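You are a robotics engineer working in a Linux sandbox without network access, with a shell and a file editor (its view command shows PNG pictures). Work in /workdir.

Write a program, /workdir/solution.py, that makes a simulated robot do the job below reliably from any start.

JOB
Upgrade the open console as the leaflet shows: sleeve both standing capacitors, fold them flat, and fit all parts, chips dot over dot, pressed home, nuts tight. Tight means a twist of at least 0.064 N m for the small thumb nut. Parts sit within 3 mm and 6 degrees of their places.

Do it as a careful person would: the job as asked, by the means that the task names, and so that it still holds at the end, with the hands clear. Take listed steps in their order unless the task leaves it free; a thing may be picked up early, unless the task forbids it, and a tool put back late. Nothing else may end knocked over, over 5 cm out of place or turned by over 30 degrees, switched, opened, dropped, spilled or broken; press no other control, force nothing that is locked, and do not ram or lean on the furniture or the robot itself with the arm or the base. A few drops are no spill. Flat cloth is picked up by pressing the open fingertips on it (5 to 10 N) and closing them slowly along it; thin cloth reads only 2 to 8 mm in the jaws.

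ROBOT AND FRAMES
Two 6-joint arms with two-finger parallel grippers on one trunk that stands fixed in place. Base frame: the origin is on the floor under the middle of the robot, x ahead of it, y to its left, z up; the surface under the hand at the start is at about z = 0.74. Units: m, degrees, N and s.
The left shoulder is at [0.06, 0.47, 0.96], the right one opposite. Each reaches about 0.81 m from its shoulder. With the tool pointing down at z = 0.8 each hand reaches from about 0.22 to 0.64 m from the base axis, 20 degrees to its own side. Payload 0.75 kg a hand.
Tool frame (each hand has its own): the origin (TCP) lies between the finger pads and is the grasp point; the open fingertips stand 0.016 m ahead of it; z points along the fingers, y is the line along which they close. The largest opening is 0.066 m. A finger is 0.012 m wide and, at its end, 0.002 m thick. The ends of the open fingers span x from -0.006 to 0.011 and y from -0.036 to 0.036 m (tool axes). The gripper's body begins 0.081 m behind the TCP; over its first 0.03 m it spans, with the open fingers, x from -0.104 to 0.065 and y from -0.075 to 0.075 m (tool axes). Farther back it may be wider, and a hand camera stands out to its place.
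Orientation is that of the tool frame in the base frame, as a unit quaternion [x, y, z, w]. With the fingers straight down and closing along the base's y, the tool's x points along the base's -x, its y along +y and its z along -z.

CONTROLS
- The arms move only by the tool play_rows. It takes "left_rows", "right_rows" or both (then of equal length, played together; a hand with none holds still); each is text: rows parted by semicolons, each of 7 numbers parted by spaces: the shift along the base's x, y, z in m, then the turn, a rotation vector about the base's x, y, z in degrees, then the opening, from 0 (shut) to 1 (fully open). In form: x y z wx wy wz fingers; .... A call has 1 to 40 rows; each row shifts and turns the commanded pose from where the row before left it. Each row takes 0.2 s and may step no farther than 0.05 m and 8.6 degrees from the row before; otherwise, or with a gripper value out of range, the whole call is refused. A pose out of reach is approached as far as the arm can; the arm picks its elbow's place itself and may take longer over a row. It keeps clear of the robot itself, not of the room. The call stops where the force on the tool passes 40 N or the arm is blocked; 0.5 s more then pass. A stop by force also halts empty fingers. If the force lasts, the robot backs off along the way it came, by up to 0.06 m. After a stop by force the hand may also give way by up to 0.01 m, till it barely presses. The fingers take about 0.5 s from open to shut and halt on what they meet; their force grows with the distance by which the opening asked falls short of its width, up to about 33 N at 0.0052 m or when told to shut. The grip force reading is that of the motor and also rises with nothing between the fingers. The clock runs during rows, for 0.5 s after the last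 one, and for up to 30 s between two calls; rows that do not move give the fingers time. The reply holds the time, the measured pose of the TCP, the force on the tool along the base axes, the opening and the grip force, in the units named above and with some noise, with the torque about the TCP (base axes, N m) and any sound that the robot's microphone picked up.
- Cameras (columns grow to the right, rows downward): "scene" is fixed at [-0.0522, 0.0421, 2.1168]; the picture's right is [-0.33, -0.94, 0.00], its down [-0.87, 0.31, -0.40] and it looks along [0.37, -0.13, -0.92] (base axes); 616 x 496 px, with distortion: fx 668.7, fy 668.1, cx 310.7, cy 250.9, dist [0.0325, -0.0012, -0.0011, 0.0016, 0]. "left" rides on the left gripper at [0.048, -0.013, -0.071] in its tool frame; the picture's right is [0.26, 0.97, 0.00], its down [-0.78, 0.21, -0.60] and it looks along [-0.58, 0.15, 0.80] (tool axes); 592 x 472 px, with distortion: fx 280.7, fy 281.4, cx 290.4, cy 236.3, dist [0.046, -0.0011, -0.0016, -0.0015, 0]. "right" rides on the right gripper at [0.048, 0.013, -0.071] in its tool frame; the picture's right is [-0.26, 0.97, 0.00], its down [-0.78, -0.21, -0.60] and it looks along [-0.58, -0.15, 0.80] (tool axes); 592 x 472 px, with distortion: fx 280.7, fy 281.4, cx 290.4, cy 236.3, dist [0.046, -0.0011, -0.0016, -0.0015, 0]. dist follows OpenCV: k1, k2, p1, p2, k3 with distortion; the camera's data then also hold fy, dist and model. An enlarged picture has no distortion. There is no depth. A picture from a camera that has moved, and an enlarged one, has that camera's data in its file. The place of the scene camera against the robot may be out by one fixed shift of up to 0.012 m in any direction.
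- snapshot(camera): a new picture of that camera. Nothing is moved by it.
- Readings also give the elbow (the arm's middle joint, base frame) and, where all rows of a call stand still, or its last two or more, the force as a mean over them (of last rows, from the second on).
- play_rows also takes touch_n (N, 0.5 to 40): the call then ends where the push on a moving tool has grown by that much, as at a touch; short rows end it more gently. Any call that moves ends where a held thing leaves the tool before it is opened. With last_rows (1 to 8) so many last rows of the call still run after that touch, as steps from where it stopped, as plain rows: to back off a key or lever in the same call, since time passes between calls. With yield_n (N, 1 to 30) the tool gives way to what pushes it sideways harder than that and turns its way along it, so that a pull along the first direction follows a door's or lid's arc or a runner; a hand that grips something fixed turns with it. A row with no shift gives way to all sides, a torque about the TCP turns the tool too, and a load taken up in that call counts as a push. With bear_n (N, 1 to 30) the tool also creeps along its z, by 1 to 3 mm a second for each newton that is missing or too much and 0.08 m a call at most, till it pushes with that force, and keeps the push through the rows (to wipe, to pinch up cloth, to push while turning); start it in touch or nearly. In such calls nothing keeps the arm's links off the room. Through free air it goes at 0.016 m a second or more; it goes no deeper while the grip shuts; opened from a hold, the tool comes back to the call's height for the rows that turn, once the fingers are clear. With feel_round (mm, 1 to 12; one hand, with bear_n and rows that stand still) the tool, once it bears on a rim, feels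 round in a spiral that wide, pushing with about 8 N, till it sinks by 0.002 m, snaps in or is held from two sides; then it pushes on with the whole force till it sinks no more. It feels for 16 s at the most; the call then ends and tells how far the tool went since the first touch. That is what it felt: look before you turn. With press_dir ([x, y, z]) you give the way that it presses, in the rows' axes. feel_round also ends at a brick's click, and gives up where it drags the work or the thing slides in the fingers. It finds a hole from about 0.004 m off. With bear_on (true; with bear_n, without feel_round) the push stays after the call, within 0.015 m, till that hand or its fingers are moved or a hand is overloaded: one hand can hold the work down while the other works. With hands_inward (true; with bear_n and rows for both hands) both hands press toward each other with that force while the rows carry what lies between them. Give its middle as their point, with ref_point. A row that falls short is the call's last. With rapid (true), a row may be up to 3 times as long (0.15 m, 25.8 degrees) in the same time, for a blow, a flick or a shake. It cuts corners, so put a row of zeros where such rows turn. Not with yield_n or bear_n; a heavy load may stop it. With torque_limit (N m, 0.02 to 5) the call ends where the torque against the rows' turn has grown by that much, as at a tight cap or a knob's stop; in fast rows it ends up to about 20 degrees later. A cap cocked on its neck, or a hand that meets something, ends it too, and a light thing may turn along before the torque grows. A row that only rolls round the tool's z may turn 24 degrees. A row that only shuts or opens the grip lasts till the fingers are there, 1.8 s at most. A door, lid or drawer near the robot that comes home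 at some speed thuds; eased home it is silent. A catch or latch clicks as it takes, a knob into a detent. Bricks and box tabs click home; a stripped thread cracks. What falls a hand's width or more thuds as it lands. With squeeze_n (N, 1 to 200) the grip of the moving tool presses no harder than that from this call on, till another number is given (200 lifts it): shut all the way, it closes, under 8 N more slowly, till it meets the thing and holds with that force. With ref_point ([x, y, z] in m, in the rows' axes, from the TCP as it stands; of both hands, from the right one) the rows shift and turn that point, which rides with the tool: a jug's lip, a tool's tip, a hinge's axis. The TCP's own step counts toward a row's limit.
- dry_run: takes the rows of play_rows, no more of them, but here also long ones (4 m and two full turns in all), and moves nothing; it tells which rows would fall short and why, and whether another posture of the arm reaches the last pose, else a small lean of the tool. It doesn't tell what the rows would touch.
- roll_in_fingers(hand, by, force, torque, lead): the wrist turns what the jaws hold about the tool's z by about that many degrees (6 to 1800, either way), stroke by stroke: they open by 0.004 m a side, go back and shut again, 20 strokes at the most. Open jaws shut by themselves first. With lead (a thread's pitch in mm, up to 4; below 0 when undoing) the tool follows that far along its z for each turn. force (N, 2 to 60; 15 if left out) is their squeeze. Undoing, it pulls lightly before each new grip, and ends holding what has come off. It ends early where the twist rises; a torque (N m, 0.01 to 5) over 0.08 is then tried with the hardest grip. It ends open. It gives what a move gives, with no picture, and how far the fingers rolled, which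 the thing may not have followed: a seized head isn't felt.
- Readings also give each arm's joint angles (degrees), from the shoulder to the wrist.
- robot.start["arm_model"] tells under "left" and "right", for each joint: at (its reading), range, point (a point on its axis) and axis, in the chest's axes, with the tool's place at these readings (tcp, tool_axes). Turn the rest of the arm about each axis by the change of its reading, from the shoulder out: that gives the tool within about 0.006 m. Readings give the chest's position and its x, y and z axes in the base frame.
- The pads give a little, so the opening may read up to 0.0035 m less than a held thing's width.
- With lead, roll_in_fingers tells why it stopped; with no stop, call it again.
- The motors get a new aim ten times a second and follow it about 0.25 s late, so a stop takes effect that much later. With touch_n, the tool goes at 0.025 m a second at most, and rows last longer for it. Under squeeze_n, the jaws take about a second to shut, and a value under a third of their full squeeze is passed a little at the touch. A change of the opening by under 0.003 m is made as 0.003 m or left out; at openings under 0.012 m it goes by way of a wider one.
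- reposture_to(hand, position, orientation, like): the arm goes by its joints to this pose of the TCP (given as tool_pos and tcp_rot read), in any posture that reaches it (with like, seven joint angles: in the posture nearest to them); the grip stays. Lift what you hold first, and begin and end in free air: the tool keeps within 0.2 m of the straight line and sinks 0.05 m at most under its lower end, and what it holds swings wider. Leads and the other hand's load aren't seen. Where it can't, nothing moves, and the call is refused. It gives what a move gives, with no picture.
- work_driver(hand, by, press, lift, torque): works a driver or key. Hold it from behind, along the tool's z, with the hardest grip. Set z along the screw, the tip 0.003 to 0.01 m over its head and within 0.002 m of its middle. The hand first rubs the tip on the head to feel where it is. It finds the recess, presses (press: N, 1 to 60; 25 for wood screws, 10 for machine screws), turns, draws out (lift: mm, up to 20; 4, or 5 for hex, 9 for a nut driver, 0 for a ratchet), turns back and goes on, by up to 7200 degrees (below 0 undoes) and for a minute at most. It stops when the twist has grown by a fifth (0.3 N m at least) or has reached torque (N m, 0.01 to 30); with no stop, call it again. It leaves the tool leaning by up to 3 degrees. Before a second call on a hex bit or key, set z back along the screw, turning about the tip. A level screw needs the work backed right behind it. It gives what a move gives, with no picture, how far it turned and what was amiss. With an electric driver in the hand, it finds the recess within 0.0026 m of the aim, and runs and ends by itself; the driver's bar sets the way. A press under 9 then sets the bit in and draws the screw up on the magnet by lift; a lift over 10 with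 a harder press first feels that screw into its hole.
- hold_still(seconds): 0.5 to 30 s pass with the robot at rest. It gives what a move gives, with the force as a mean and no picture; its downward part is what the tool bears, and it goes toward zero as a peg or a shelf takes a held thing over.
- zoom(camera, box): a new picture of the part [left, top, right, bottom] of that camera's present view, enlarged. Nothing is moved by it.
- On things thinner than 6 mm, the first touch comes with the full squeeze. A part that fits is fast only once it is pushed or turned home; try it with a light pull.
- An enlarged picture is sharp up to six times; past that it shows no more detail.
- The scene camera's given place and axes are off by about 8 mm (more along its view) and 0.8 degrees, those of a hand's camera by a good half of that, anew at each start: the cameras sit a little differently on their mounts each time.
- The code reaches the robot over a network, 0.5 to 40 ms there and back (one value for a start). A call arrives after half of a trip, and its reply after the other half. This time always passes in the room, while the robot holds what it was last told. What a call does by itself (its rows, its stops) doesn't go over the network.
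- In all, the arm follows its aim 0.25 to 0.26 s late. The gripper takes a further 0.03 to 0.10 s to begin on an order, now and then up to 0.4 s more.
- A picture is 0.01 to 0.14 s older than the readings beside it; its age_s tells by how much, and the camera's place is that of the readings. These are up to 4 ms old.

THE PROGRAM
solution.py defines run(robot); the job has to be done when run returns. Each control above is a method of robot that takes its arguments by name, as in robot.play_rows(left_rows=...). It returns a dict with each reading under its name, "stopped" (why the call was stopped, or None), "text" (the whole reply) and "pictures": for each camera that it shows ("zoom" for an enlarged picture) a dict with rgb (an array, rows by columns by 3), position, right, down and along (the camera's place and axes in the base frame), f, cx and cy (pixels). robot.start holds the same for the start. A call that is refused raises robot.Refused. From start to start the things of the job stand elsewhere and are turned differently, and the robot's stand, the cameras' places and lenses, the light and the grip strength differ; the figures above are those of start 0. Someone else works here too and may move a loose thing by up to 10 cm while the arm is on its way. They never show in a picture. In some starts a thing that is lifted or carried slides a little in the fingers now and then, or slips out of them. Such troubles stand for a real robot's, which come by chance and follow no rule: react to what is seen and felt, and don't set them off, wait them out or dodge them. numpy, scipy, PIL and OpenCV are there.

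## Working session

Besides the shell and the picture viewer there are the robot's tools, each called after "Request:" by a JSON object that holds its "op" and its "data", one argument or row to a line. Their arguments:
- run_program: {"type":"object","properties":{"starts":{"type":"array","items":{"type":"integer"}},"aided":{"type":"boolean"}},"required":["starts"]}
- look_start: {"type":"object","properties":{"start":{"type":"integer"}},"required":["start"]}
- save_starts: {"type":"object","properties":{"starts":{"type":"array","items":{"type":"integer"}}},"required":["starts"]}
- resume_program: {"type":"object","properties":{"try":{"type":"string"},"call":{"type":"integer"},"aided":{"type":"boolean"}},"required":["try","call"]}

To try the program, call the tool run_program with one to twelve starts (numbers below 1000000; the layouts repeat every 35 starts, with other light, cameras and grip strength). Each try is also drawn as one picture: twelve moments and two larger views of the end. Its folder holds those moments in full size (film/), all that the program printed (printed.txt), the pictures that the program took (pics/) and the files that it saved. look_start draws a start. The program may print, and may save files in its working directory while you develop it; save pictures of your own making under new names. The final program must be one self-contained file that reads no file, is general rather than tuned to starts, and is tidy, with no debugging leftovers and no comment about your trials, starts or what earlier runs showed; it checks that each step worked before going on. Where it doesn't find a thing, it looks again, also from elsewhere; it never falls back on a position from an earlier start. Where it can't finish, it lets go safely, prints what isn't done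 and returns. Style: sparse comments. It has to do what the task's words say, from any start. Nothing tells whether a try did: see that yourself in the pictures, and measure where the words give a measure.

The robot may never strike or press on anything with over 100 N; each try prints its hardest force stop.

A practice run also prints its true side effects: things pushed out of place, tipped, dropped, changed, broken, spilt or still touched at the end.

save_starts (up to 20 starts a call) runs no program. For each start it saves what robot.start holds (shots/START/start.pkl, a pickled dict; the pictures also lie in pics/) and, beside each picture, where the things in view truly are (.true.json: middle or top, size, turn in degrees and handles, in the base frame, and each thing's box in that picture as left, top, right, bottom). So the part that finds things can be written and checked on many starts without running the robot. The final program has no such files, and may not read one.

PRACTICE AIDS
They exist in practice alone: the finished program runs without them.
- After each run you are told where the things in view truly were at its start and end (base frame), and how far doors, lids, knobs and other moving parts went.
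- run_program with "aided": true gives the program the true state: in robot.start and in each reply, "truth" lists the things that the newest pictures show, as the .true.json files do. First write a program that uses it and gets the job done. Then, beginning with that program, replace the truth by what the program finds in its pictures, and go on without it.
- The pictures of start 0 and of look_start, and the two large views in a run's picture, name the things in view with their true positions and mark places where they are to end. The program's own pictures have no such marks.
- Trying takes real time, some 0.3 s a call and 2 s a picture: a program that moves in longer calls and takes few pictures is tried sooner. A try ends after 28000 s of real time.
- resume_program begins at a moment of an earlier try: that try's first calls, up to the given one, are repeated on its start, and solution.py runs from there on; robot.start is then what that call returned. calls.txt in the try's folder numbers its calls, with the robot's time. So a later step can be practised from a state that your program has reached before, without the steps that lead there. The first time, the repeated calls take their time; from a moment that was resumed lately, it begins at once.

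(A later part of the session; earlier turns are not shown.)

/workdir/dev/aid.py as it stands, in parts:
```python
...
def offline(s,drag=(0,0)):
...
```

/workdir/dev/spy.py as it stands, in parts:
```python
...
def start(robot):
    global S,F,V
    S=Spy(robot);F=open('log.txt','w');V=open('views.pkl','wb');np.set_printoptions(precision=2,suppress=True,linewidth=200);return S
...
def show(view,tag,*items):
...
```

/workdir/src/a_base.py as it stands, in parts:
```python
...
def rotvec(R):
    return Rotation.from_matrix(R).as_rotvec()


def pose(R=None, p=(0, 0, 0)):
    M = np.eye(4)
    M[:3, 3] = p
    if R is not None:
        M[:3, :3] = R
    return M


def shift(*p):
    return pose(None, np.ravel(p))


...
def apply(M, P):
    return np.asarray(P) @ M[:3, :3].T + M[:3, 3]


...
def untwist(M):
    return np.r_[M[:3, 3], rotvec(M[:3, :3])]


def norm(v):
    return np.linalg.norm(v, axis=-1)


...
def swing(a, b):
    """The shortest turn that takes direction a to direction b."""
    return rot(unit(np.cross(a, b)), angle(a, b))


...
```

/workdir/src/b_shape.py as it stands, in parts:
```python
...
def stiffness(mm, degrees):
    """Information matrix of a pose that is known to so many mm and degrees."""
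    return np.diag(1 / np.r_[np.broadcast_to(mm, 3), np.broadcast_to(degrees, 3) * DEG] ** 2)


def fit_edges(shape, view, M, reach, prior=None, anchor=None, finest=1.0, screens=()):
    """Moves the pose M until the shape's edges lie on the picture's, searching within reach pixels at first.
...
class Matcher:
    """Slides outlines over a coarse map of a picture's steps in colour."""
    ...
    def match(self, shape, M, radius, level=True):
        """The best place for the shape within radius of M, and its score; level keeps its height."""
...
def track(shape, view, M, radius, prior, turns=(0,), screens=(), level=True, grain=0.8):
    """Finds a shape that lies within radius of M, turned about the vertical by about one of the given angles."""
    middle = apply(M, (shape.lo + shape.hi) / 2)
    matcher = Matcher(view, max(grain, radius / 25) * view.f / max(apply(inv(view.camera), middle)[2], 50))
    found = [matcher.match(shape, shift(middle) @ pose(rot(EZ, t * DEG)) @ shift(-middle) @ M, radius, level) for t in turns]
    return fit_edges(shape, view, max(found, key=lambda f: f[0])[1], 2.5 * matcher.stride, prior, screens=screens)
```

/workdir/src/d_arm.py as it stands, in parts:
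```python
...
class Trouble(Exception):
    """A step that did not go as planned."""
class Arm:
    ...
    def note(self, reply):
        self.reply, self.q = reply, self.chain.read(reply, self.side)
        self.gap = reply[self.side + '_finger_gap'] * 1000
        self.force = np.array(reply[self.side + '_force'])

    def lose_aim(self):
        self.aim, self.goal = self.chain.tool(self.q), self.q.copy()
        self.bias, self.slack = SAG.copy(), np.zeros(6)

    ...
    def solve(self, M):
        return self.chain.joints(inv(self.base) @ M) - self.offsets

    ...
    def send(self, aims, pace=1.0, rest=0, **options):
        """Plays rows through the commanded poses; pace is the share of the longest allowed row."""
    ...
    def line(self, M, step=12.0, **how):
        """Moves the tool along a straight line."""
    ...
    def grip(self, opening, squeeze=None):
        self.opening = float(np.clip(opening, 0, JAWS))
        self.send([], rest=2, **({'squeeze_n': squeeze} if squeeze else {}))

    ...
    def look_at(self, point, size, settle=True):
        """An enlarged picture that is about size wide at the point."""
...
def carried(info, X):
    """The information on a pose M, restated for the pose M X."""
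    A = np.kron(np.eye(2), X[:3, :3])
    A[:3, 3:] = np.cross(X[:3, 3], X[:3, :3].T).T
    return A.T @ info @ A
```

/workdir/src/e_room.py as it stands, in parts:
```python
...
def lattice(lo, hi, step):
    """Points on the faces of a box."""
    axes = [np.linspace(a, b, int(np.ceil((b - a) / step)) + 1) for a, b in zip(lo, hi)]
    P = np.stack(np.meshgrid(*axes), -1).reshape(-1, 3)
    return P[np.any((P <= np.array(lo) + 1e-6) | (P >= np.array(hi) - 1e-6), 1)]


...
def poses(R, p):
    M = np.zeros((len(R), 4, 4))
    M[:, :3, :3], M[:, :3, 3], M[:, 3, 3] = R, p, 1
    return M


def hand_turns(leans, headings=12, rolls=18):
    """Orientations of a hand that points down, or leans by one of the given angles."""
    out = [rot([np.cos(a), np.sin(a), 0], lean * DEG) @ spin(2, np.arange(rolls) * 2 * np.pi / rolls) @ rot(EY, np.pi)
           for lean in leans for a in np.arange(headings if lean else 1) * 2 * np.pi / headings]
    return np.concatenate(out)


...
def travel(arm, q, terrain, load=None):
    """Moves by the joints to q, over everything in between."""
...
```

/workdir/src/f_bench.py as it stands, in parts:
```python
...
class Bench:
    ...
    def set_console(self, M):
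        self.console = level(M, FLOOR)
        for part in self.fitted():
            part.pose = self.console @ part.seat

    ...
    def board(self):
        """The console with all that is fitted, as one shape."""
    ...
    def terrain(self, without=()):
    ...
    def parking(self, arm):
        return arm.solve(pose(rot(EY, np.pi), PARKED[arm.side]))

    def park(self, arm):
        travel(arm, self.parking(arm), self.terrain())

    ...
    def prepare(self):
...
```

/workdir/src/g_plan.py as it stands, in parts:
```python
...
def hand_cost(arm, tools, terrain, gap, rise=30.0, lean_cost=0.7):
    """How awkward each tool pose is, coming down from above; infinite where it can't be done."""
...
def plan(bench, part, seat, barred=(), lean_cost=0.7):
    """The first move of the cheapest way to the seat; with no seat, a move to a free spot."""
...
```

```bash
cd /workdir; cat > src/h_hands.py <<'E'
from g_plan import *


# ---------------------------------------------------------------- handling

def about_middle(kind, M, mm, degrees):
    """A prior on a part's pose from doubts along the world's axes, about its middle."""
    return carried(stiffness(mm, degrees), inv(shift(apply(M, kind.middle))) @ M)


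def load_points(kind, held):
    return apply(held, lattice(kind.outer.min(0), kind.outer.max(0), 12))


class Hands(Bench):
    def refit(self, arm, part, radius, prior):
        kind = part.kind
        view = arm.look_at(part.middle, 2 * kind.radius + 2 * radius + 4)
        fit = track(kind.shape, view, part.pose, radius, prior, grain=0.4)
        spy.log('refit', kind.name, fit.score, fit.seen, untwist(inv(part.pose) @ fit.pose) / [1, 1, 1, DEG, DEG, DEG]); spy.show(view, 'refit', (kind.shape, fit.pose))  #dev
        return fit

    def pick(self, part, move):
        arm, kind = move.arm, part.kind
        part.pose = part.pose @ move.like
        arm.opening = min(move.width + 24, JAWS)
        travel(arm, arm.solve(shift(0, 0, 28) @ part.pose @ move.hold), self.terrain())
        prior = about_middle(kind, part.pose, (6, 6, 1.2), (1, 1, 3))
        fit = self.refit(arm, part, 12, prior)
        if fit.score < 0.45:
            raise Trouble(f'the {kind.name} is not where it was')
        part.pose = fit.pose
        tips = apply(part.pose @ move.hold, TIP_MIDDLE)[2]
        arm.line(shift(0, 0, np.clip(apply(part.pose, kind.outer)[:, 2].max() + 6 - tips, 6, 20)) @ part.pose @ move.hold)
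        fit = self.refit(arm, part, 3, about_middle(kind, part.pose, (2, 2, 0.8), (0.7, 0.7, 2)))
        part.pose = fit.pose
        arm.grip(move.openings[0])
        for rise in (3, 0):
            arm.line(shift(0, 0, rise) @ part.pose @ move.hold)
        spy.log('at grasp', arm.tool[:3, 3] - (part.pose @ move.hold)[:3, 3])  #dev
        held = inv(arm.tool) @ part.pose
        arm.grip(0, kind.squeeze)
        arm.send([], rest=3)
        spy.log('gripped', arm.gap, move.width, arm.reply[arm.side + '_gripper_force'])  #dev
        middle = apply(held, kind.middle)
        across = held[:3, move.axis] * np.sign(held[1, move.axis])
        arm.held = arm.taken = shift(middle * [1, 0, 1]) @ pose(swing(across, EY)) @ shift(-middle) @ held
        arm.line(shift(0, 0, 28) @ arm.tool, learn=False)
        spy.log('lifted', arm.gap)  #dev

    def see_held(self, arm, part, view, radius=1.5):
        kind, anchor = part.kind, arm.tool @ arm.taken
        prior = carried(stiffness((1, 0.3, 0.8), (1, 4, 1.5)), shift(-TIP_MIDDLE) @ arm.taken)
        M = arm.tool @ arm.held
        M = Matcher(view, 0.35 * view.f / 90).match(kind.shape, M, radius, False)[1]
        fit = fit_edges(kind.shape, view, M, 0.8 * view.f / 90, prior, anchor)
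        spy.log('held', fit.score, fit.seen, untwist(inv(shift(TIP_MIDDLE)) @ inv(arm.tool) @ fit.pose @ inv(arm.taken) @ shift(TIP_MIDDLE)) / [1, 1, 1, DEG, DEG, DEG])  #dev
        if fit.score > 0.4:
            arm.held = inv(arm.tool) @ fit.pose
        return fit

    def see_console(self, arm, view, screens=(), radius=5):
        fit = track(self.board(), view, self.console, radius, stiffness(4, 1), screens=screens, grain=0.5)
        spy.log('console', fit.score, fit.seen, untwist(inv(self.console) @ fit.pose) / [1, 1, 1, DEG, DEG, DEG])  #dev
        return fit
E
cat > dev/exp1.py <<'E'
from aid import *
from h_hands import *
import os,traceback
np.set_printoptions(precision=2,suppress=True,linewidth=200)
ENTRY={SLEEVE:33,BOOT:5,MEMORY:5,GRAPHICS:5,SPACER:19,CARD:9,NUT:6,LID:10,SINK:17,JACK:6,GUIDE:15}
def setup(robot):
    n=int(os.getcwd().split('start')[-1]);o=offline(n%35)
    b=Hands(robot);b.prepare();spy.log('true console',o.console[:3,3])
    b.parts,b.tray,b.surveyed=o.parts,o.tray,True
    return b,n//35
def force(arm): return np.array(arm.reply.get(arm.side+'_mean force',arm.force))
def film(b,arm,tag,point,size):
    v=arm.look_at(point,size,False);spy.show(v,tag);return v
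def insert(b,part,at,extra=14):
    kind=part.kind;seat=shift(at)
    m=plan(b,part,b.console@seat,lean_cost=3 if kind is NUT else .7)
    if not m.final: spy.log('not direct');return None
    arm=m.arm
    for a in b.arms:
        if a is not arm and norm(a.q-b.parking(a))>.2: b.park(a)
    b.pick(part,m)
    seat=inv(b.console)@m.target
    land=b.terrain([part]);h0=ENTRY[kind]
    def tool(h,C): return C@shift(0,0,h)@seat@inv(arm.held)
    travel(arm,arm.solve(tool(h0+14,b.console)),land,load_points(kind,arm.held))
    v=arm.look_at(apply(arm.tool@arm.held,kind.middle),2*kind.radius+10);f=b.see_held(arm,part,v,3);spy.show(v,'held',(kind.shape,f.pose))
    C=b.console
    def err():
        E=inv(C)@arm.tool@arm.held;return np.r_[E[:3,3]-seat[:3,3],rotvec(E[:3,:3]@seat[:3,:3].T)/DEG]
    for h in (8,3,1.5):
        v=arm.look_at(apply(b.console,at),130);f=b.see_held(arm,part,v);g=b.see_console(arm,v,[(kind.shape,f.pose)])
        spy.show(v,'both',(b.board(),g.pose),(kind.shape,f.pose));C=g.pose;b.set_console(C);spy.log('err',err())
        arm.line(tool(h0+h,C));spy.log('went',h0+h,err())
    arm.send([],rest=3);f0=force(arm)
    hs=list(np.arange(h0,max(h0-5,0),-1.))+list(np.arange(max(h0-5,0),0,-2.))+list(-np.arange(0,extra,2.))
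    try:
        for h in hs:
            arm.line(tool(h,C),learn=False,rest=3);e=err()
            spy.log('step',h,e,'F',force(arm)-f0,arm.gap,[l for l in arm.reply['text'].split('\n') if 'sound' in l or 'click' in l])
            if e[2]-h>extra: break
    except Trouble as t: spy.log('stop',t,err())
    v=arm.look_at(apply(b.console,at),110);f=b.see_held(arm,part,v,4);g=b.see_console(arm,v,[(kind.shape,f.pose)]);C=g.pose
    spy.show(v,'pressed',(b.board(),g.pose),(kind.shape,f.pose));spy.log('pressed',err())
    arm.line(arm.tool,learn=False);spy.log('relaxed',err())
    if kind is NUT:
        for k in range(3):
            r=b.robot.roll_in_fingers(hand=arm.side,by=1800,force=15,torque=0.09,lead=0.7);arm.note(r);arm.lose_aim()
            spy.log('roll',err(),r['stopped'],[l for l in r['text'].split('\n') if not l.startswith(('left_','right_','chest'))])
            if r['stopped']: break
    arm.grip(m.width+8)
    arm.line(shift(0,0,14)@arm.tool);arm.grip(m.width+24)
    if kind is SLEEVE: arm.line(shift(0,0,15)@arm.tool)
    part.seat=seat;v=arm.look_at(apply(b.console,at),100);part.seat=None
    g=b.see_console(arm,v,[(kind.shape,b.console@seat)]);E=g.pose@shift(0,0,max(0,min(err()[2]-14,3)))@seat
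    f=track(kind.shape,v,E,4,stiffness(3,3),grain=.4);spy.show(v,'left',(b.board(),g.pose),(kind.shape,f.pose))
    E=inv(g.pose)@f.pose;spy.log('RESULT',kind.name,f.score,E[:3,3]-seat[:3,3],rotvec(E[:3,:3]@seat[:3,:3].T)/DEG)
    part.seat=seat;part.pose=b.console@seat
    return arm
def vertical(b,arm,X,leans=(0,10,20,30)):
    R=hand_turns(leans);T=poses(R,X-R@TIP_MIDDLE);c=hand_cost(arm,T,b.terrain(),0);return T[np.argmin(c)] if np.isfinite(c.min()) else None
def stiff(b,arm,at):
    X=apply(b.console,at);T=vertical(b,arm,X)
    if T is None: return
    arm.opening=0;travel(arm,arm.solve(shift(0,0,30)@T),b.terrain())
    for h in (20,12,7,4,3,2):
        arm.line(shift(0,0,h)@T);spy.log('desc',h,apply(arm.tool,TIP_MIDDLE)-X-[0,0,h],(arm.bias-SAG)/DEG)
    arm.send([],rest=3);f0=force(arm);spy.log('q',arm.q/DEG)
    try:
        for h in (1,0,-1,-2,-3,-4,-6,-8,-10,-13,-16,-20,-24,-28,-20,-10,-5,0,3,6):
            arm.line(shift(0,0,h)@T,learn=False,rest=3);spy.log('push',h,apply(arm.tool,TIP_MIDDLE)-X,force(arm)-f0,(arm.goal-arm.q)/DEG,rotvec(arm.tool[:3,:3]@T[:3,:3].T)/DEG)
    except Trouble as t: spy.log('stop',t,apply(arm.tool,TIP_MIDDLE)-X)
    arm.line(shift(0,0,30)@T)
def drag(b,arm):
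    s=np.sign(b.console[0,1]);X=apply(b.console,[0,-s*92,8]);T=vertical(b,arm,X)
    arm.opening=0;travel(arm,arm.solve(shift(0,0,30)@T),b.terrain());arm.line(shift(0,0,5)@T);arm.line(T);arm.send([],rest=3);f0=force(arm)
    try:
        for d in (2,4,6,8,10,13,16,20):
            arm.line(shift(d,0,0)@T,learn=False,rest=3);spy.log('drag',d,apply(arm.tool,TIP_MIDDLE)-X,force(arm)-f0)
    except Trouble as t: spy.log('stop',t)
    arm.line(shift(0,0,0)@T);arm.line(shift(0,0,40)@T)
def run(robot):
    robot=spy.start(robot)
    try:
        b,e=setup(robot)
        if e==1:
            stiff(b,b.arms[0],(88,-57,24.3));stiff(b,b.arms[0],(24,56,34.8));b.park(b.arms[0]);stiff(b,b.arms[1],(-84,-56,24.4));b.park(b.arms[1]);drag(b,b.arms[0])
        else:
            for i in {2:(2,3,4,10),3:(5,6,7,8,9),4:(0,1),5:(11,12,14,13)}[e]:
                k,at=STEPS[i]
                if i==10: at=(25,-4,19.8)
                P=[p for p in b.parts if p.kind is k and p.seat is None and (p.t['tilt']==0 or k is SLEEVE)]
                try:
                    if P: insert(b,P[0],at,8 if k in(SLEEVE,SPACER,NUT) else 18)
                except Trouble as t:
                    spy.log('TROUBLE',t)
                    for a in b.arms: a.grip(40)
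        for a in b.arms: b.park(a)
    except Exception: spy.log(traceback.format_exc())
E
cat > solution.py <<'E'
import sys; sys.path[:0]=['/workdir/dev','/workdir/src']
from exp1 import run
E
cd dev; python3 - <<'E'
from exp1 import *
for s in (0,6,9,10,12,13,16,18,19):
    b=offline(s);print(s,b.console[:2,3],round(np.arctan2(b.console[1,0],b.console[0,0])/DEG),[(p.kind.name[:4],p.t['tilt']) for p in b.parts if p.t['tilt'] and p.kind is not SLEEVE],len(b.parts))
E
```

```text
0 [434. -70.] 89 [('boot', 14)] 15
6 [ 475. -100.] -90 [('boot', 4), ('grap', 180)] 15
9 [475. -50.] -90 [('memo', 22), ('jack', 90)] 15
10 [525. -50.] -90 [('grap', 18), ('jack', 2)] 15
12 [475. -50.] -90 [('memo', 23), ('boot', 180), ('grap', 28), ('jack', 2)] 15
13 [475. -50.] -90 [('grap', 3)] 14
16 [432. -30.] -88 [('memo', 24), ('boot', 11), ('upgr', 9)] 15
18 [472. -22.] 95 [('memo', 23), ('boot', 8), ('upgr', 10)] 15
19 [475. -50.] -90 [('memo', 17), ('memo', 20), ('boot', 17), ('upgr', 12)] 14
```

Request:
{"op": "run_program", "data": {
  "starts": [35,79,83,111,105,146,181,175],
  "aided": true
}}

```text
start 35: the program ran to its end; ended at 214 s after 125 calls; force stops 1, the hardest at 41 N; side effects: none; picture: runs/008_start35/film.png
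truly, at the start (base frame, m): open console middle [0.434, -0.07, 0.766], turned 89.0 degrees; shrink sleeve middle [0.279, -0.048, 0.744], turned -118.0 degrees; shrink sleeve middle [0.33, 0.32, 0.744], turned -17.0 degrees; nylon spacer middle [0.568, -0.175, 0.751], turned -127.0 degrees; nylon spacer middle [0.587, -0.331, 0.751], turned -92.0 degrees; heat sink middle [0.475, 0.166, 0.757], turned 139.0 degrees; cartridge guide middle [0.555, -0.26, 0.758], turned -90.0 degrees; static memory chip middle [0.368, 0.156, 0.749], turned -117.0 degrees; static memory chip middle [0.534, 0.363, 0.744], turned 52.0 degrees; boot chip middle [0.592, 0.186, 0.753], turned -4.0 degrees; upgrade card middle [0.42, -0.285, 0.761], turned -90.0 degrees; small thumb nut middle [0.328, -0.261, 0.751], turned -75.0 degrees; small thumb nut middle [0.417, -0.473, 0.747], turned 93.0 degrees; graphics chip middle [0.49, -0.255, 0.757], turned -90.0 degrees; modulator lid middle [0.52, 0.245, 0.757], turned -90.0 degrees; jack block middle [0.573, -0.449, 0.753], turned 150.0 degrees
truly, at the end (base frame, m): open console middle [0.443, -0.066, 0.766], turned 87.0 degrees; shrink sleeve middle [0.279, -0.048, 0.744], turned -118.0 degrees; shrink sleeve middle [0.33, 0.32, 0.744], turned -17.0 degrees; nylon spacer middle [0.569, -0.174, 0.751], turned -127.0 degrees; nylon spacer middle [0.588, -0.33, 0.751], turned -92.0 degrees; heat sink middle [0.476, 0.167, 0.757], turned 139.0 degrees; cartridge guide middle [0.556, -0.259, 0.758], turned -90.0 degrees; static memory chip middle [0.369, 0.157, 0.749], turned -117.0 degrees; static memory chip middle [0.534, 0.363, 0.744], turned 52.0 degrees; boot chip middle [0.592, 0.186, 0.753], turned -3.0 degrees; upgrade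 card middle [0.421, -0.284, 0.761], turned -90.0 degrees; small thumb nut middle [0.329, -0.26, 0.751], turned -75.0 degrees; small thumb nut middle [0.417, -0.473, 0.747], turned 93.0 degrees; graphics chip middle [0.491, -0.254, 0.757], turned -90.0 degrees; modulator lid middle [0.521, 0.246, 0.757], turned -90.0 degrees; jack block middle [0.573, -0.449, 0.753], turned 150.0 degrees

start 79: the program ran to its end; ended at 103 s after 54 calls; force stops 0; side effects: none; picture: runs/008_start79/film.png
truly, at the start (base frame, m): open console middle [0.475, -0.05, 0.766], turned -90.0 degrees; shrink sleeve middle [0.278, -0.164, 0.744], turned -67.0 degrees; shrink sleeve middle [0.493, 0.286, 0.749], turned -9.0 degrees; nylon spacer middle [0.286, 0.098, 0.746], turned 127.0 degrees; nylon spacer middle [0.315, -0.302, 0.751], turned -78.0 degrees; heat sink middle [0.573, 0.162, 0.757], turned 45.0 degrees; cartridge guide middle [0.555, -0.26, 0.758], turned -90.0 degrees; static memory chip middle [0.269, 0.173, 0.744], turned 178.0 degrees; static memory chip middle [0.311, 0.257, 0.754], turned -12.0 degrees; boot chip middle [0.535, 0.308, 0.751], turned -169.0 degrees; upgrade card middle [0.42, -0.285, 0.761], turned -90.0 degrees; small thumb nut middle [0.354, -0.285, 0.751], turned 124.0 degrees; small thumb nut middle [0.344, -0.46, 0.747], turned -119.0 degrees; graphics chip middle [0.49, -0.255, 0.757], turned -90.0 degrees; modulator lid middle [0.52, 0.245, 0.757], turned -90.0 degrees; jack block middle [0.54, -0.388, 0.758], turned 85.0 degrees
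truly, at the end (base frame, m): open console middle [0.475, -0.05, 0.766], turned -90.0 degrees; shrink sleeve middle [0.278, -0.164, 0.744], turned -67.0 degrees; shrink sleeve middle [0.493, 0.286, 0.749], turned -9.0 degrees; nylon spacer middle [0.286, 0.098, 0.746], turned 127.0 degrees; nylon spacer middle [0.315, -0.302, 0.751], turned -78.0 degrees; heat sink middle [0.573, 0.162, 0.757], turned 45.0 degrees; cartridge guide middle [0.555, -0.26, 0.758], turned -90.0 degrees; static memory chip middle [0.269, 0.173, 0.744], turned 178.0 degrees; static memory chip middle [0.311, 0.257, 0.754], turned -12.0 degrees; boot chip middle [0.535, 0.308, 0.751], turned -169.0 degrees; upgrade card middle [0.42, -0.285, 0.761], turned -90.0 degrees; small thumb nut middle [0.354, -0.285, 0.751], turned 124.0 degrees; small thumb nut middle [0.344, -0.46, 0.747], turned -119.0 degrees; graphics chip middle [0.49, -0.255, 0.757], turned -90.0 degrees; modulator lid middle [0.52, 0.245, 0.757], turned -90.0 degrees; jack block middle [0.54, -0.388, 0.758], turned 85.0 degrees

start 83: the program ran to its end; ended at 233 s after 151 calls; force stops 0; side effects: none; picture: runs/008_start83/film.png
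truly, at the start (base frame, m): open console middle [0.475, -0.05, 0.766], turned -90.0 degrees; shrink sleeve middle [0.291, 0.144, 0.744], turned 56.0 degrees; shrink sleeve middle [0.29, 0.242, 0.744], turned 21.0 degrees; nylon spacer middle [0.345, -0.003, 0.751], turned -64.0 degrees; nylon spacer middle [0.347, -0.324, 0.751], turned 38.0 degrees; heat sink middle [0.281, 0.103, 0.752], turned 7.0 degrees; cartridge guide middle [0.561, -0.313, 0.758], turned -69.0 degrees; static memory chip middle [0.503, 0.15, 0.749], turned -34.0 degrees; static memory chip middle [0.343, 0.207, 0.749], turned 47.0 degrees; boot chip middle [0.459, 0.342, 0.744], turned -131.0 degrees; upgrade card middle [0.42, -0.285, 0.761], turned -90.0 degrees; small thumb nut middle [0.515, -0.323, 0.751], turned 38.0 degrees; small thumb nut middle [0.356, -0.469, 0.747], turned -88.0 degrees; graphics chip middle [0.333, -0.258, 0.75], turned -137.0 degrees; modulator lid middle [0.52, 0.245, 0.757], turned -90.0 degrees; jack block middle [0.442, -0.406, 0.764], turned 156.0 degrees
truly, at the end (base frame, m): open console middle [0.476, -0.051, 0.766], turned -90.0 degrees; shrink sleeve middle [0.291, 0.144, 0.744], turned 56.0 degrees; shrink sleeve middle [0.29, 0.242, 0.744], turned 21.0 degrees; nylon spacer middle [0.345, -0.003, 0.751], turned -65.0 degrees; nylon spacer middle [0.347, -0.324, 0.751], turned 38.0 degrees; heat sink middle [0.281, 0.103, 0.752], turned 7.0 degrees; cartridge guide middle [0.561, -0.313, 0.758], turned -69.0 degrees; static memory chip middle [0.42, -0.021, 0.771], turned -90.0 degrees; static memory chip middle [0.42, 0.033, 0.771], turned -90.0 degrees; boot chip middle [0.459, 0.342, 0.744], turned -131.0 degrees; upgrade card middle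 [0.42, -0.285, 0.761], turned -90.0 degrees; small thumb nut middle [0.515, -0.323, 0.751], turned 38.0 degrees; small thumb nut middle [0.356, -0.469, 0.747], turned -88.0 degrees; graphics chip middle [0.333, -0.259, 0.75], turned -137.0 degrees; modulator lid middle [0.52, 0.245, 0.757], turned -90.0 degrees; jack block middle [0.443, -0.406, 0.764], turned 156.0 degrees

start 111: the program ran to its end; ended at 434 s after 292 calls; force stops 0; side effects: none; picture: runs/008_start111/film.png
truly, at the start (base frame, m): open console middle [0.475, -0.1, 0.766], turned -90.0 degrees; shrink sleeve middle [0.299, 0.106, 0.744], turned -75.0 degrees; shrink sleeve middle [0.54, 0.138, 0.749], turned 5.0 degrees; nylon spacer middle [0.418, -0.256, 0.751], turned 176.0 degrees; nylon spacer middle [0.525, -0.364, 0.751], turned -162.0 degrees; heat sink middle [0.576, 0.092, 0.757], turned 158.0 degrees; cartridge guide middle [0.555, -0.31, 0.758], turned -90.0 degrees; static memory chip middle [0.463, 0.095, 0.749], turned -26.0 degrees; static memory chip middle [0.448, 0.152, 0.749], turned 52.0 degrees; boot chip middle [0.328, 0.186, 0.75], turned -163.0 degrees; upgrade card middle [0.42, -0.335, 0.761], turned -90.0 degrees; small thumb nut middle [0.47, -0.368, 0.751], turned -155.0 degrees; small thumb nut middle [0.389, -0.509, 0.747], turned 31.0 degrees; graphics chip middle [0.277, -0.32, 0.744], turned -85.0 degrees; modulator lid middle [0.52, 0.195, 0.757], turned -90.0 degrees; jack block middle [0.453, -0.512, 0.753], turned -150.0 degrees
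truly, at the end (base frame, m): open console middle [0.474, -0.1, 0.766], turned -90.0 degrees; shrink sleeve middle [0.299, 0.106, 0.744], turned -163.0 degrees; shrink sleeve middle [0.54, 0.138, 0.749], turned 8.0 degrees; nylon spacer middle [0.47, -0.08, 0.771], turned 138.0 degrees; nylon spacer middle [0.471, -0.17, 0.771], turned -75.0 degrees; heat sink middle [0.576, 0.092, 0.757], turned 158.0 degrees; cartridge guide middle [0.555, -0.31, 0.758], turned -90.0 degrees; static memory chip middle [0.463, 0.095, 0.749], turned -26.0 degrees; static memory chip middle [0.448, 0.152, 0.749], turned 52.0 degrees; boot chip middle [0.329, 0.186, 0.75], turned -164.0 degrees; upgrade card middle [0.471, -0.126, 0.776], turned -90.0 degrees; small thumb nut middle [0.488, -0.063, 0.773], turned -61.0 degrees; small thumb nut middle [0.389, -0.509, 0.747], turned 31.0 degrees; graphics chip middle [0.277, -0.32, 0.744], turned -85.0 degrees; modulator lid middle [0.52, 0.195, 0.757], turned -90.0 degrees; jack block middle [0.453, -0.512, 0.753], turned -150.0 degrees

start 105: the program ran to its end; ended at 391 s after 257 calls; force stops 0; side effects: none; picture: runs/008_start105/film.png
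truly, at the start (base frame, m): open console middle [0.434, -0.07, 0.766], turned 89.0 degrees; shrink sleeve middle [0.279, -0.048, 0.744], turned -118.0 degrees; shrink sleeve middle [0.33, 0.32, 0.744], turned -17.0 degrees; nylon spacer middle [0.568, -0.175, 0.751], turned -127.0 degrees; nylon spacer middle [0.587, -0.331, 0.751], turned -92.0 degrees; heat sink middle [0.475, 0.166, 0.757], turned 139.0 degrees; cartridge guide middle [0.555, -0.26, 0.758], turned -90.0 degrees; static memory chip middle [0.368, 0.156, 0.749], turned -117.0 degrees; static memory chip middle [0.534, 0.363, 0.744], turned 52.0 degrees; boot chip middle [0.592, 0.186, 0.753], turned -4.0 degrees; upgrade card middle [0.42, -0.285, 0.761], turned -90.0 degrees; small thumb nut middle [0.328, -0.261, 0.751], turned -75.0 degrees; graphics chip middle [0.49, -0.255, 0.757], turned -90.0 degrees; modulator lid middle [0.52, 0.245, 0.757], turned -90.0 degrees; jack block middle [0.573, -0.449, 0.753], turned 150.0 degrees; standing brown capacitor middle [0.431, -0.122, 0.785], turned to 0.0 degrees (shut 0.0, open 90.0)
truly, at the end (base frame, m): open console middle [0.434, -0.07, 0.766], turned 89.0 degrees; shrink sleeve middle [0.33, 0.32, 0.744], turned -17.0 degrees; cartridge guide middle [0.555, -0.26, 0.758], turned -90.0 degrees; static memory chip middle [0.368, 0.156, 0.749], turned -117.0 degrees; static memory chip middle [0.534, 0.363, 0.744], turned 52.0 degrees; boot chip middle [0.592, 0.186, 0.753], turned -3.0 degrees; upgrade card middle [0.438, -0.045, 0.776], turned 89.0 degrees; small thumb nut middle [0.417, -0.473, 0.747], turned 93.0 degrees; graphics chip middle [0.49, -0.255, 0.757], turned -90.0 degrees; modulator lid middle [0.52, 0.245, 0.757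], turned -90.0 degrees; jack block middle [0.573, -0.449, 0.753], turned 150.0 degrees; standing blue capacitor middle [0.43, -0.154, 0.785], turned to 0.0 degrees (shut 0.0, open 90.0); standing brown capacitor middle [0.431, -0.122, 0.785], turned to 0.0 degrees (shut 0.0, open 90.0)
truly, parts that move: standing brown capacitor turns from 0 (shut) to 90 (open) degrees: 0 at the start, 0 to 0 on the way, 0 at the end; standing blue capacitor turns from 0 (shut) to 90 (open) degrees: 0 at the start, 0 to 0 on the way, 0 at the end

start 146: the program ran to its end; ended at 118 s after 57 calls; force stops 0; side effects: none; picture: runs/008_start146/film.png
truly, at the start (base frame, m): open console middle [0.475, -0.1, 0.766], turned -90.0 degrees; shrink sleeve middle [0.299, 0.106, 0.744], turned -75.0 degrees; shrink sleeve middle [0.54, 0.138, 0.749], turned 5.0 degrees; nylon spacer middle [0.418, -0.256, 0.751], turned 176.0 degrees; nylon spacer middle [0.525, -0.364, 0.751], turned -162.0 degrees; heat sink middle [0.576, 0.092, 0.757], turned 158.0 degrees; cartridge guide middle [0.555, -0.31, 0.758], turned -90.0 degrees; static memory chip middle [0.463, 0.095, 0.749], turned -26.0 degrees; static memory chip middle [0.448, 0.152, 0.749], turned 52.0 degrees; boot chip middle [0.328, 0.186, 0.75], turned -163.0 degrees; upgrade card middle [0.42, -0.335, 0.761], turned -90.0 degrees; small thumb nut middle [0.47, -0.368, 0.751], turned -155.0 degrees; small thumb nut middle [0.389, -0.509, 0.747], turned 31.0 degrees; graphics chip middle [0.277, -0.32, 0.744], turned -85.0 degrees; modulator lid middle [0.52, 0.195, 0.757], turned -90.0 degrees; jack block middle [0.453, -0.512, 0.753], turned -150.0 degrees
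truly, at the end (base frame, m): open console middle [0.475, -0.1, 0.766], turned -90.0 degrees; shrink sleeve middle [0.299, 0.106, 0.744], turned -75.0 degrees; shrink sleeve middle [0.54, 0.138, 0.749], turned 5.0 degrees; nylon spacer middle [0.418, -0.256, 0.751], turned 176.0 degrees; nylon spacer middle [0.525, -0.364, 0.751], turned -162.0 degrees; heat sink middle [0.576, 0.092, 0.757], turned 158.0 degrees; cartridge guide middle [0.555, -0.31, 0.758], turned -90.0 degrees; static memory chip middle [0.463, 0.095, 0.749], turned -26.0 degrees; boot chip middle [0.328, 0.186, 0.75], turned -163.0 degrees; upgrade card middle [0.42, -0.335, 0.761], turned -90.0 degrees; small thumb nut middle [0.389, -0.509, 0.747], turned 31.0 degrees; graphics chip middle [0.277, -0.32, 0.744], turned -85.0 degrees; modulator lid middle [0.52, 0.195, 0.757], turned -90.0 degrees; jack block middle [0.453, -0.512, 0.753], turned -150.0 degrees

start 181: the program ran to its end; ended at 302 s after 207 calls; force stops 0; side effects: none; picture: runs/008_start181/film.png
truly, at the start (base frame, m): open console middle [0.475, -0.1, 0.766], turned -90.0 degrees; shrink sleeve middle [0.299, 0.106, 0.744], turned -75.0 degrees; shrink sleeve middle [0.54, 0.138, 0.749], turned 5.0 degrees; nylon spacer middle [0.418, -0.256, 0.751], turned 176.0 degrees; heat sink middle [0.576, 0.092, 0.757], turned 158.0 degrees; cartridge guide middle [0.555, -0.31, 0.758], turned -90.0 degrees; static memory chip middle [0.463, 0.095, 0.749], turned -26.0 degrees; static memory chip middle [0.448, 0.152, 0.749], turned 52.0 degrees; boot chip middle [0.328, 0.186, 0.75], turned -163.0 degrees; upgrade card middle [0.42, -0.335, 0.761], turned -90.0 degrees; small thumb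 nut middle [0.47, -0.368, 0.751], turned -155.0 degrees; small thumb nut middle [0.389, -0.509, 0.747], turned 31.0 degrees; graphics chip middle [0.277, -0.32, 0.744], turned -85.0 degrees; modulator lid middle [0.52, 0.195, 0.757], turned -90.0 degrees; jack block middle [0.453, -0.512, 0.753], turned -150.0 degrees; standing blue capacitor middle [0.477, -0.016, 0.785], turned to 0.0 degrees (shut 0.0, open 90.0)
truly, at the end (base frame, m): open console middle [0.477, -0.1, 0.766], turned -91.0 degrees; shrink sleeve middle [0.299, 0.106, 0.744], turned -75.0 degrees; shrink sleeve middle [0.541, 0.138, 0.749], turned 4.0 degrees; nylon spacer middle [0.419, -0.256, 0.751], turned 176.0 degrees; nylon spacer middle [0.526, -0.364, 0.751], turned -162.0 degrees; heat sink middle [0.577, 0.092, 0.757], turned 158.0 degrees; cartridge guide middle [0.533, -0.125, 0.778], turned -91.0 degrees; static memory chip middle [0.464, 0.095, 0.749], turned -26.0 degrees; boot chip middle [0.329, 0.186, 0.75], turned -164.0 degrees; upgrade card middle [0.421, -0.335, 0.761], turned -90.0 degrees; small thumb nut middle [0.471, -0.368, 0.751], turned -155.0 degrees; small thumb nut middle [0.389, -0.509, 0.747], turned 31.0 degrees; graphics chip middle [0.277, -0.32, 0.744], turned -85.0 degrees; modulator lid middle [0.52, 0.001, 0.784], turned -90.0 degrees; jack block middle [0.516, -0.21, 0.781], turned -91.0 degrees
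truly, parts that move: standing blue capacitor turns from 0 (shut) to 90 (open) degrees: 0 at the start, 0 to 0 on the way, 0 at the end; standing brown capacitor turns from 0 (shut) to 90 (open) degrees: 0 at the start, 0 to 0 on the way, 0 at the end

start 175: the program ran to its end; ended at 185 s after 109 calls; force stops 0; side effects: none; picture: runs/008_start175/film.png
truly, at the start (base frame, m): open console middle [0.434, -0.07, 0.766], turned 89.0 degrees; shrink sleeve middle [0.279, -0.048, 0.744], turned -118.0 degrees; shrink sleeve middle [0.33, 0.32, 0.744], turned -17.0 degrees; nylon spacer middle [0.568, -0.175, 0.751], turned -127.0 degrees; nylon spacer middle [0.587, -0.331, 0.751], turned -92.0 degrees; heat sink middle [0.475, 0.166, 0.757], turned 139.0 degrees; cartridge guide middle [0.555, -0.26, 0.758], turned -90.0 degrees; static memory chip middle [0.368, 0.156, 0.749], turned -117.0 degrees; static memory chip middle [0.534, 0.363, 0.744], turned 52.0 degrees; boot chip middle [0.592, 0.186, 0.753], turned -4.0 degrees; upgrade card middle [0.42, -0.285, 0.761], turned -90.0 degrees; small thumb nut middle [0.328, -0.261, 0.751], turned -75.0 degrees; small thumb nut middle [0.417, -0.473, 0.747], turned 93.0 degrees; graphics chip middle [0.49, -0.255, 0.757], turned -90.0 degrees; modulator lid middle [0.52, 0.245, 0.757], turned -90.0 degrees; jack block middle [0.573, -0.449, 0.753], turned 150.0 degrees
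truly, at the end (base frame, m): open console middle [0.434, -0.07, 0.766], turned 89.0 degrees; shrink sleeve middle [0.279, -0.048, 0.744], turned -118.0 degrees; shrink sleeve middle [0.33, 0.32, 0.744], turned -17.0 degrees; nylon spacer middle [0.568, -0.175, 0.751], turned -127.0 degrees; nylon spacer middle [0.587, -0.331, 0.751], turned -92.0 degrees; heat sink middle [0.475, 0.166, 0.757], turned 139.0 degrees; cartridge guide middle [0.378, -0.044, 0.778], turned 89.0 degrees; static memory chip middle [0.368, 0.156, 0.749], turned -117.0 degrees; static memory chip middle [0.534, 0.363, 0.744], turned 52.0 degrees; boot chip middle [0.592, 0.186, 0.753], turned -3.0 degrees; upgrade card middle [0.42, -0.285, 0.761], turned -90.0 degrees; small thumb nut middle [0.328, -0.261, 0.751], turned -75.0 degrees; small thumb nut middle [0.417, -0.473, 0.747], turned 93.0 degrees; graphics chip middle [0.49, -0.255, 0.757], turned -90.0 degrees; modulator lid middle [0.52, 0.245, 0.757], turned -90.0 degrees; jack block middle [0.573, -0.449, 0.753], turned 150.0 degrees
```

```bash
cd /workdir; ls; wc -l src/*.py dev/*.py; ls runs | tail -20
```

```text
dev
mont.py
pics
runs
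shots
solution.py
src
start0
tmp
    75 src/a_base.py
   318 src/b_shape.py
    39 src/c_hand.py
   223 src/c_models.py
   268 src/d_arm.py
   136 src/e_room.py
   191 src/f_bench.py
   124 src/g_plan.py
    65 src/h_hands.py
    23 dev/aid.py
    48 dev/ba.py
    40 dev/board0.py
    47 dev/cal1.py
    55 dev/cal2.py
    21 dev/coll.py
    41 dev/dv.py
    98 dev/exp1.py
    30 dev/fing.py
    60 dev/fing2.py
    94 dev/k0.py
    12 dev/look.py
    17 dev/mos.py
    67 dev/pm0.py
    12 dev/sfm.py
     8 dev/show.py
    40 dev/spy.py
    29 dev/t1.py
    19 dev/t10.py
    23 dev/t2.py
    12 dev/t3.py
     5 dev/t4.py
    15 dev/t5.py
    12 dev/t6.py
    10 dev/t7.py
     6 dev/t8.py
    12 dev/t9.py
    40 dev/tray0.py
  2335 total
005_start3
005_start4
005_start6
005_start7
005_start9
006_start12
006_start9
007_start1
007_start5
007_start6
007_start7
007_start9
008_start105
008_start111
008_start146
008_start175
008_start181
008_start35
008_start79
008_start83
```

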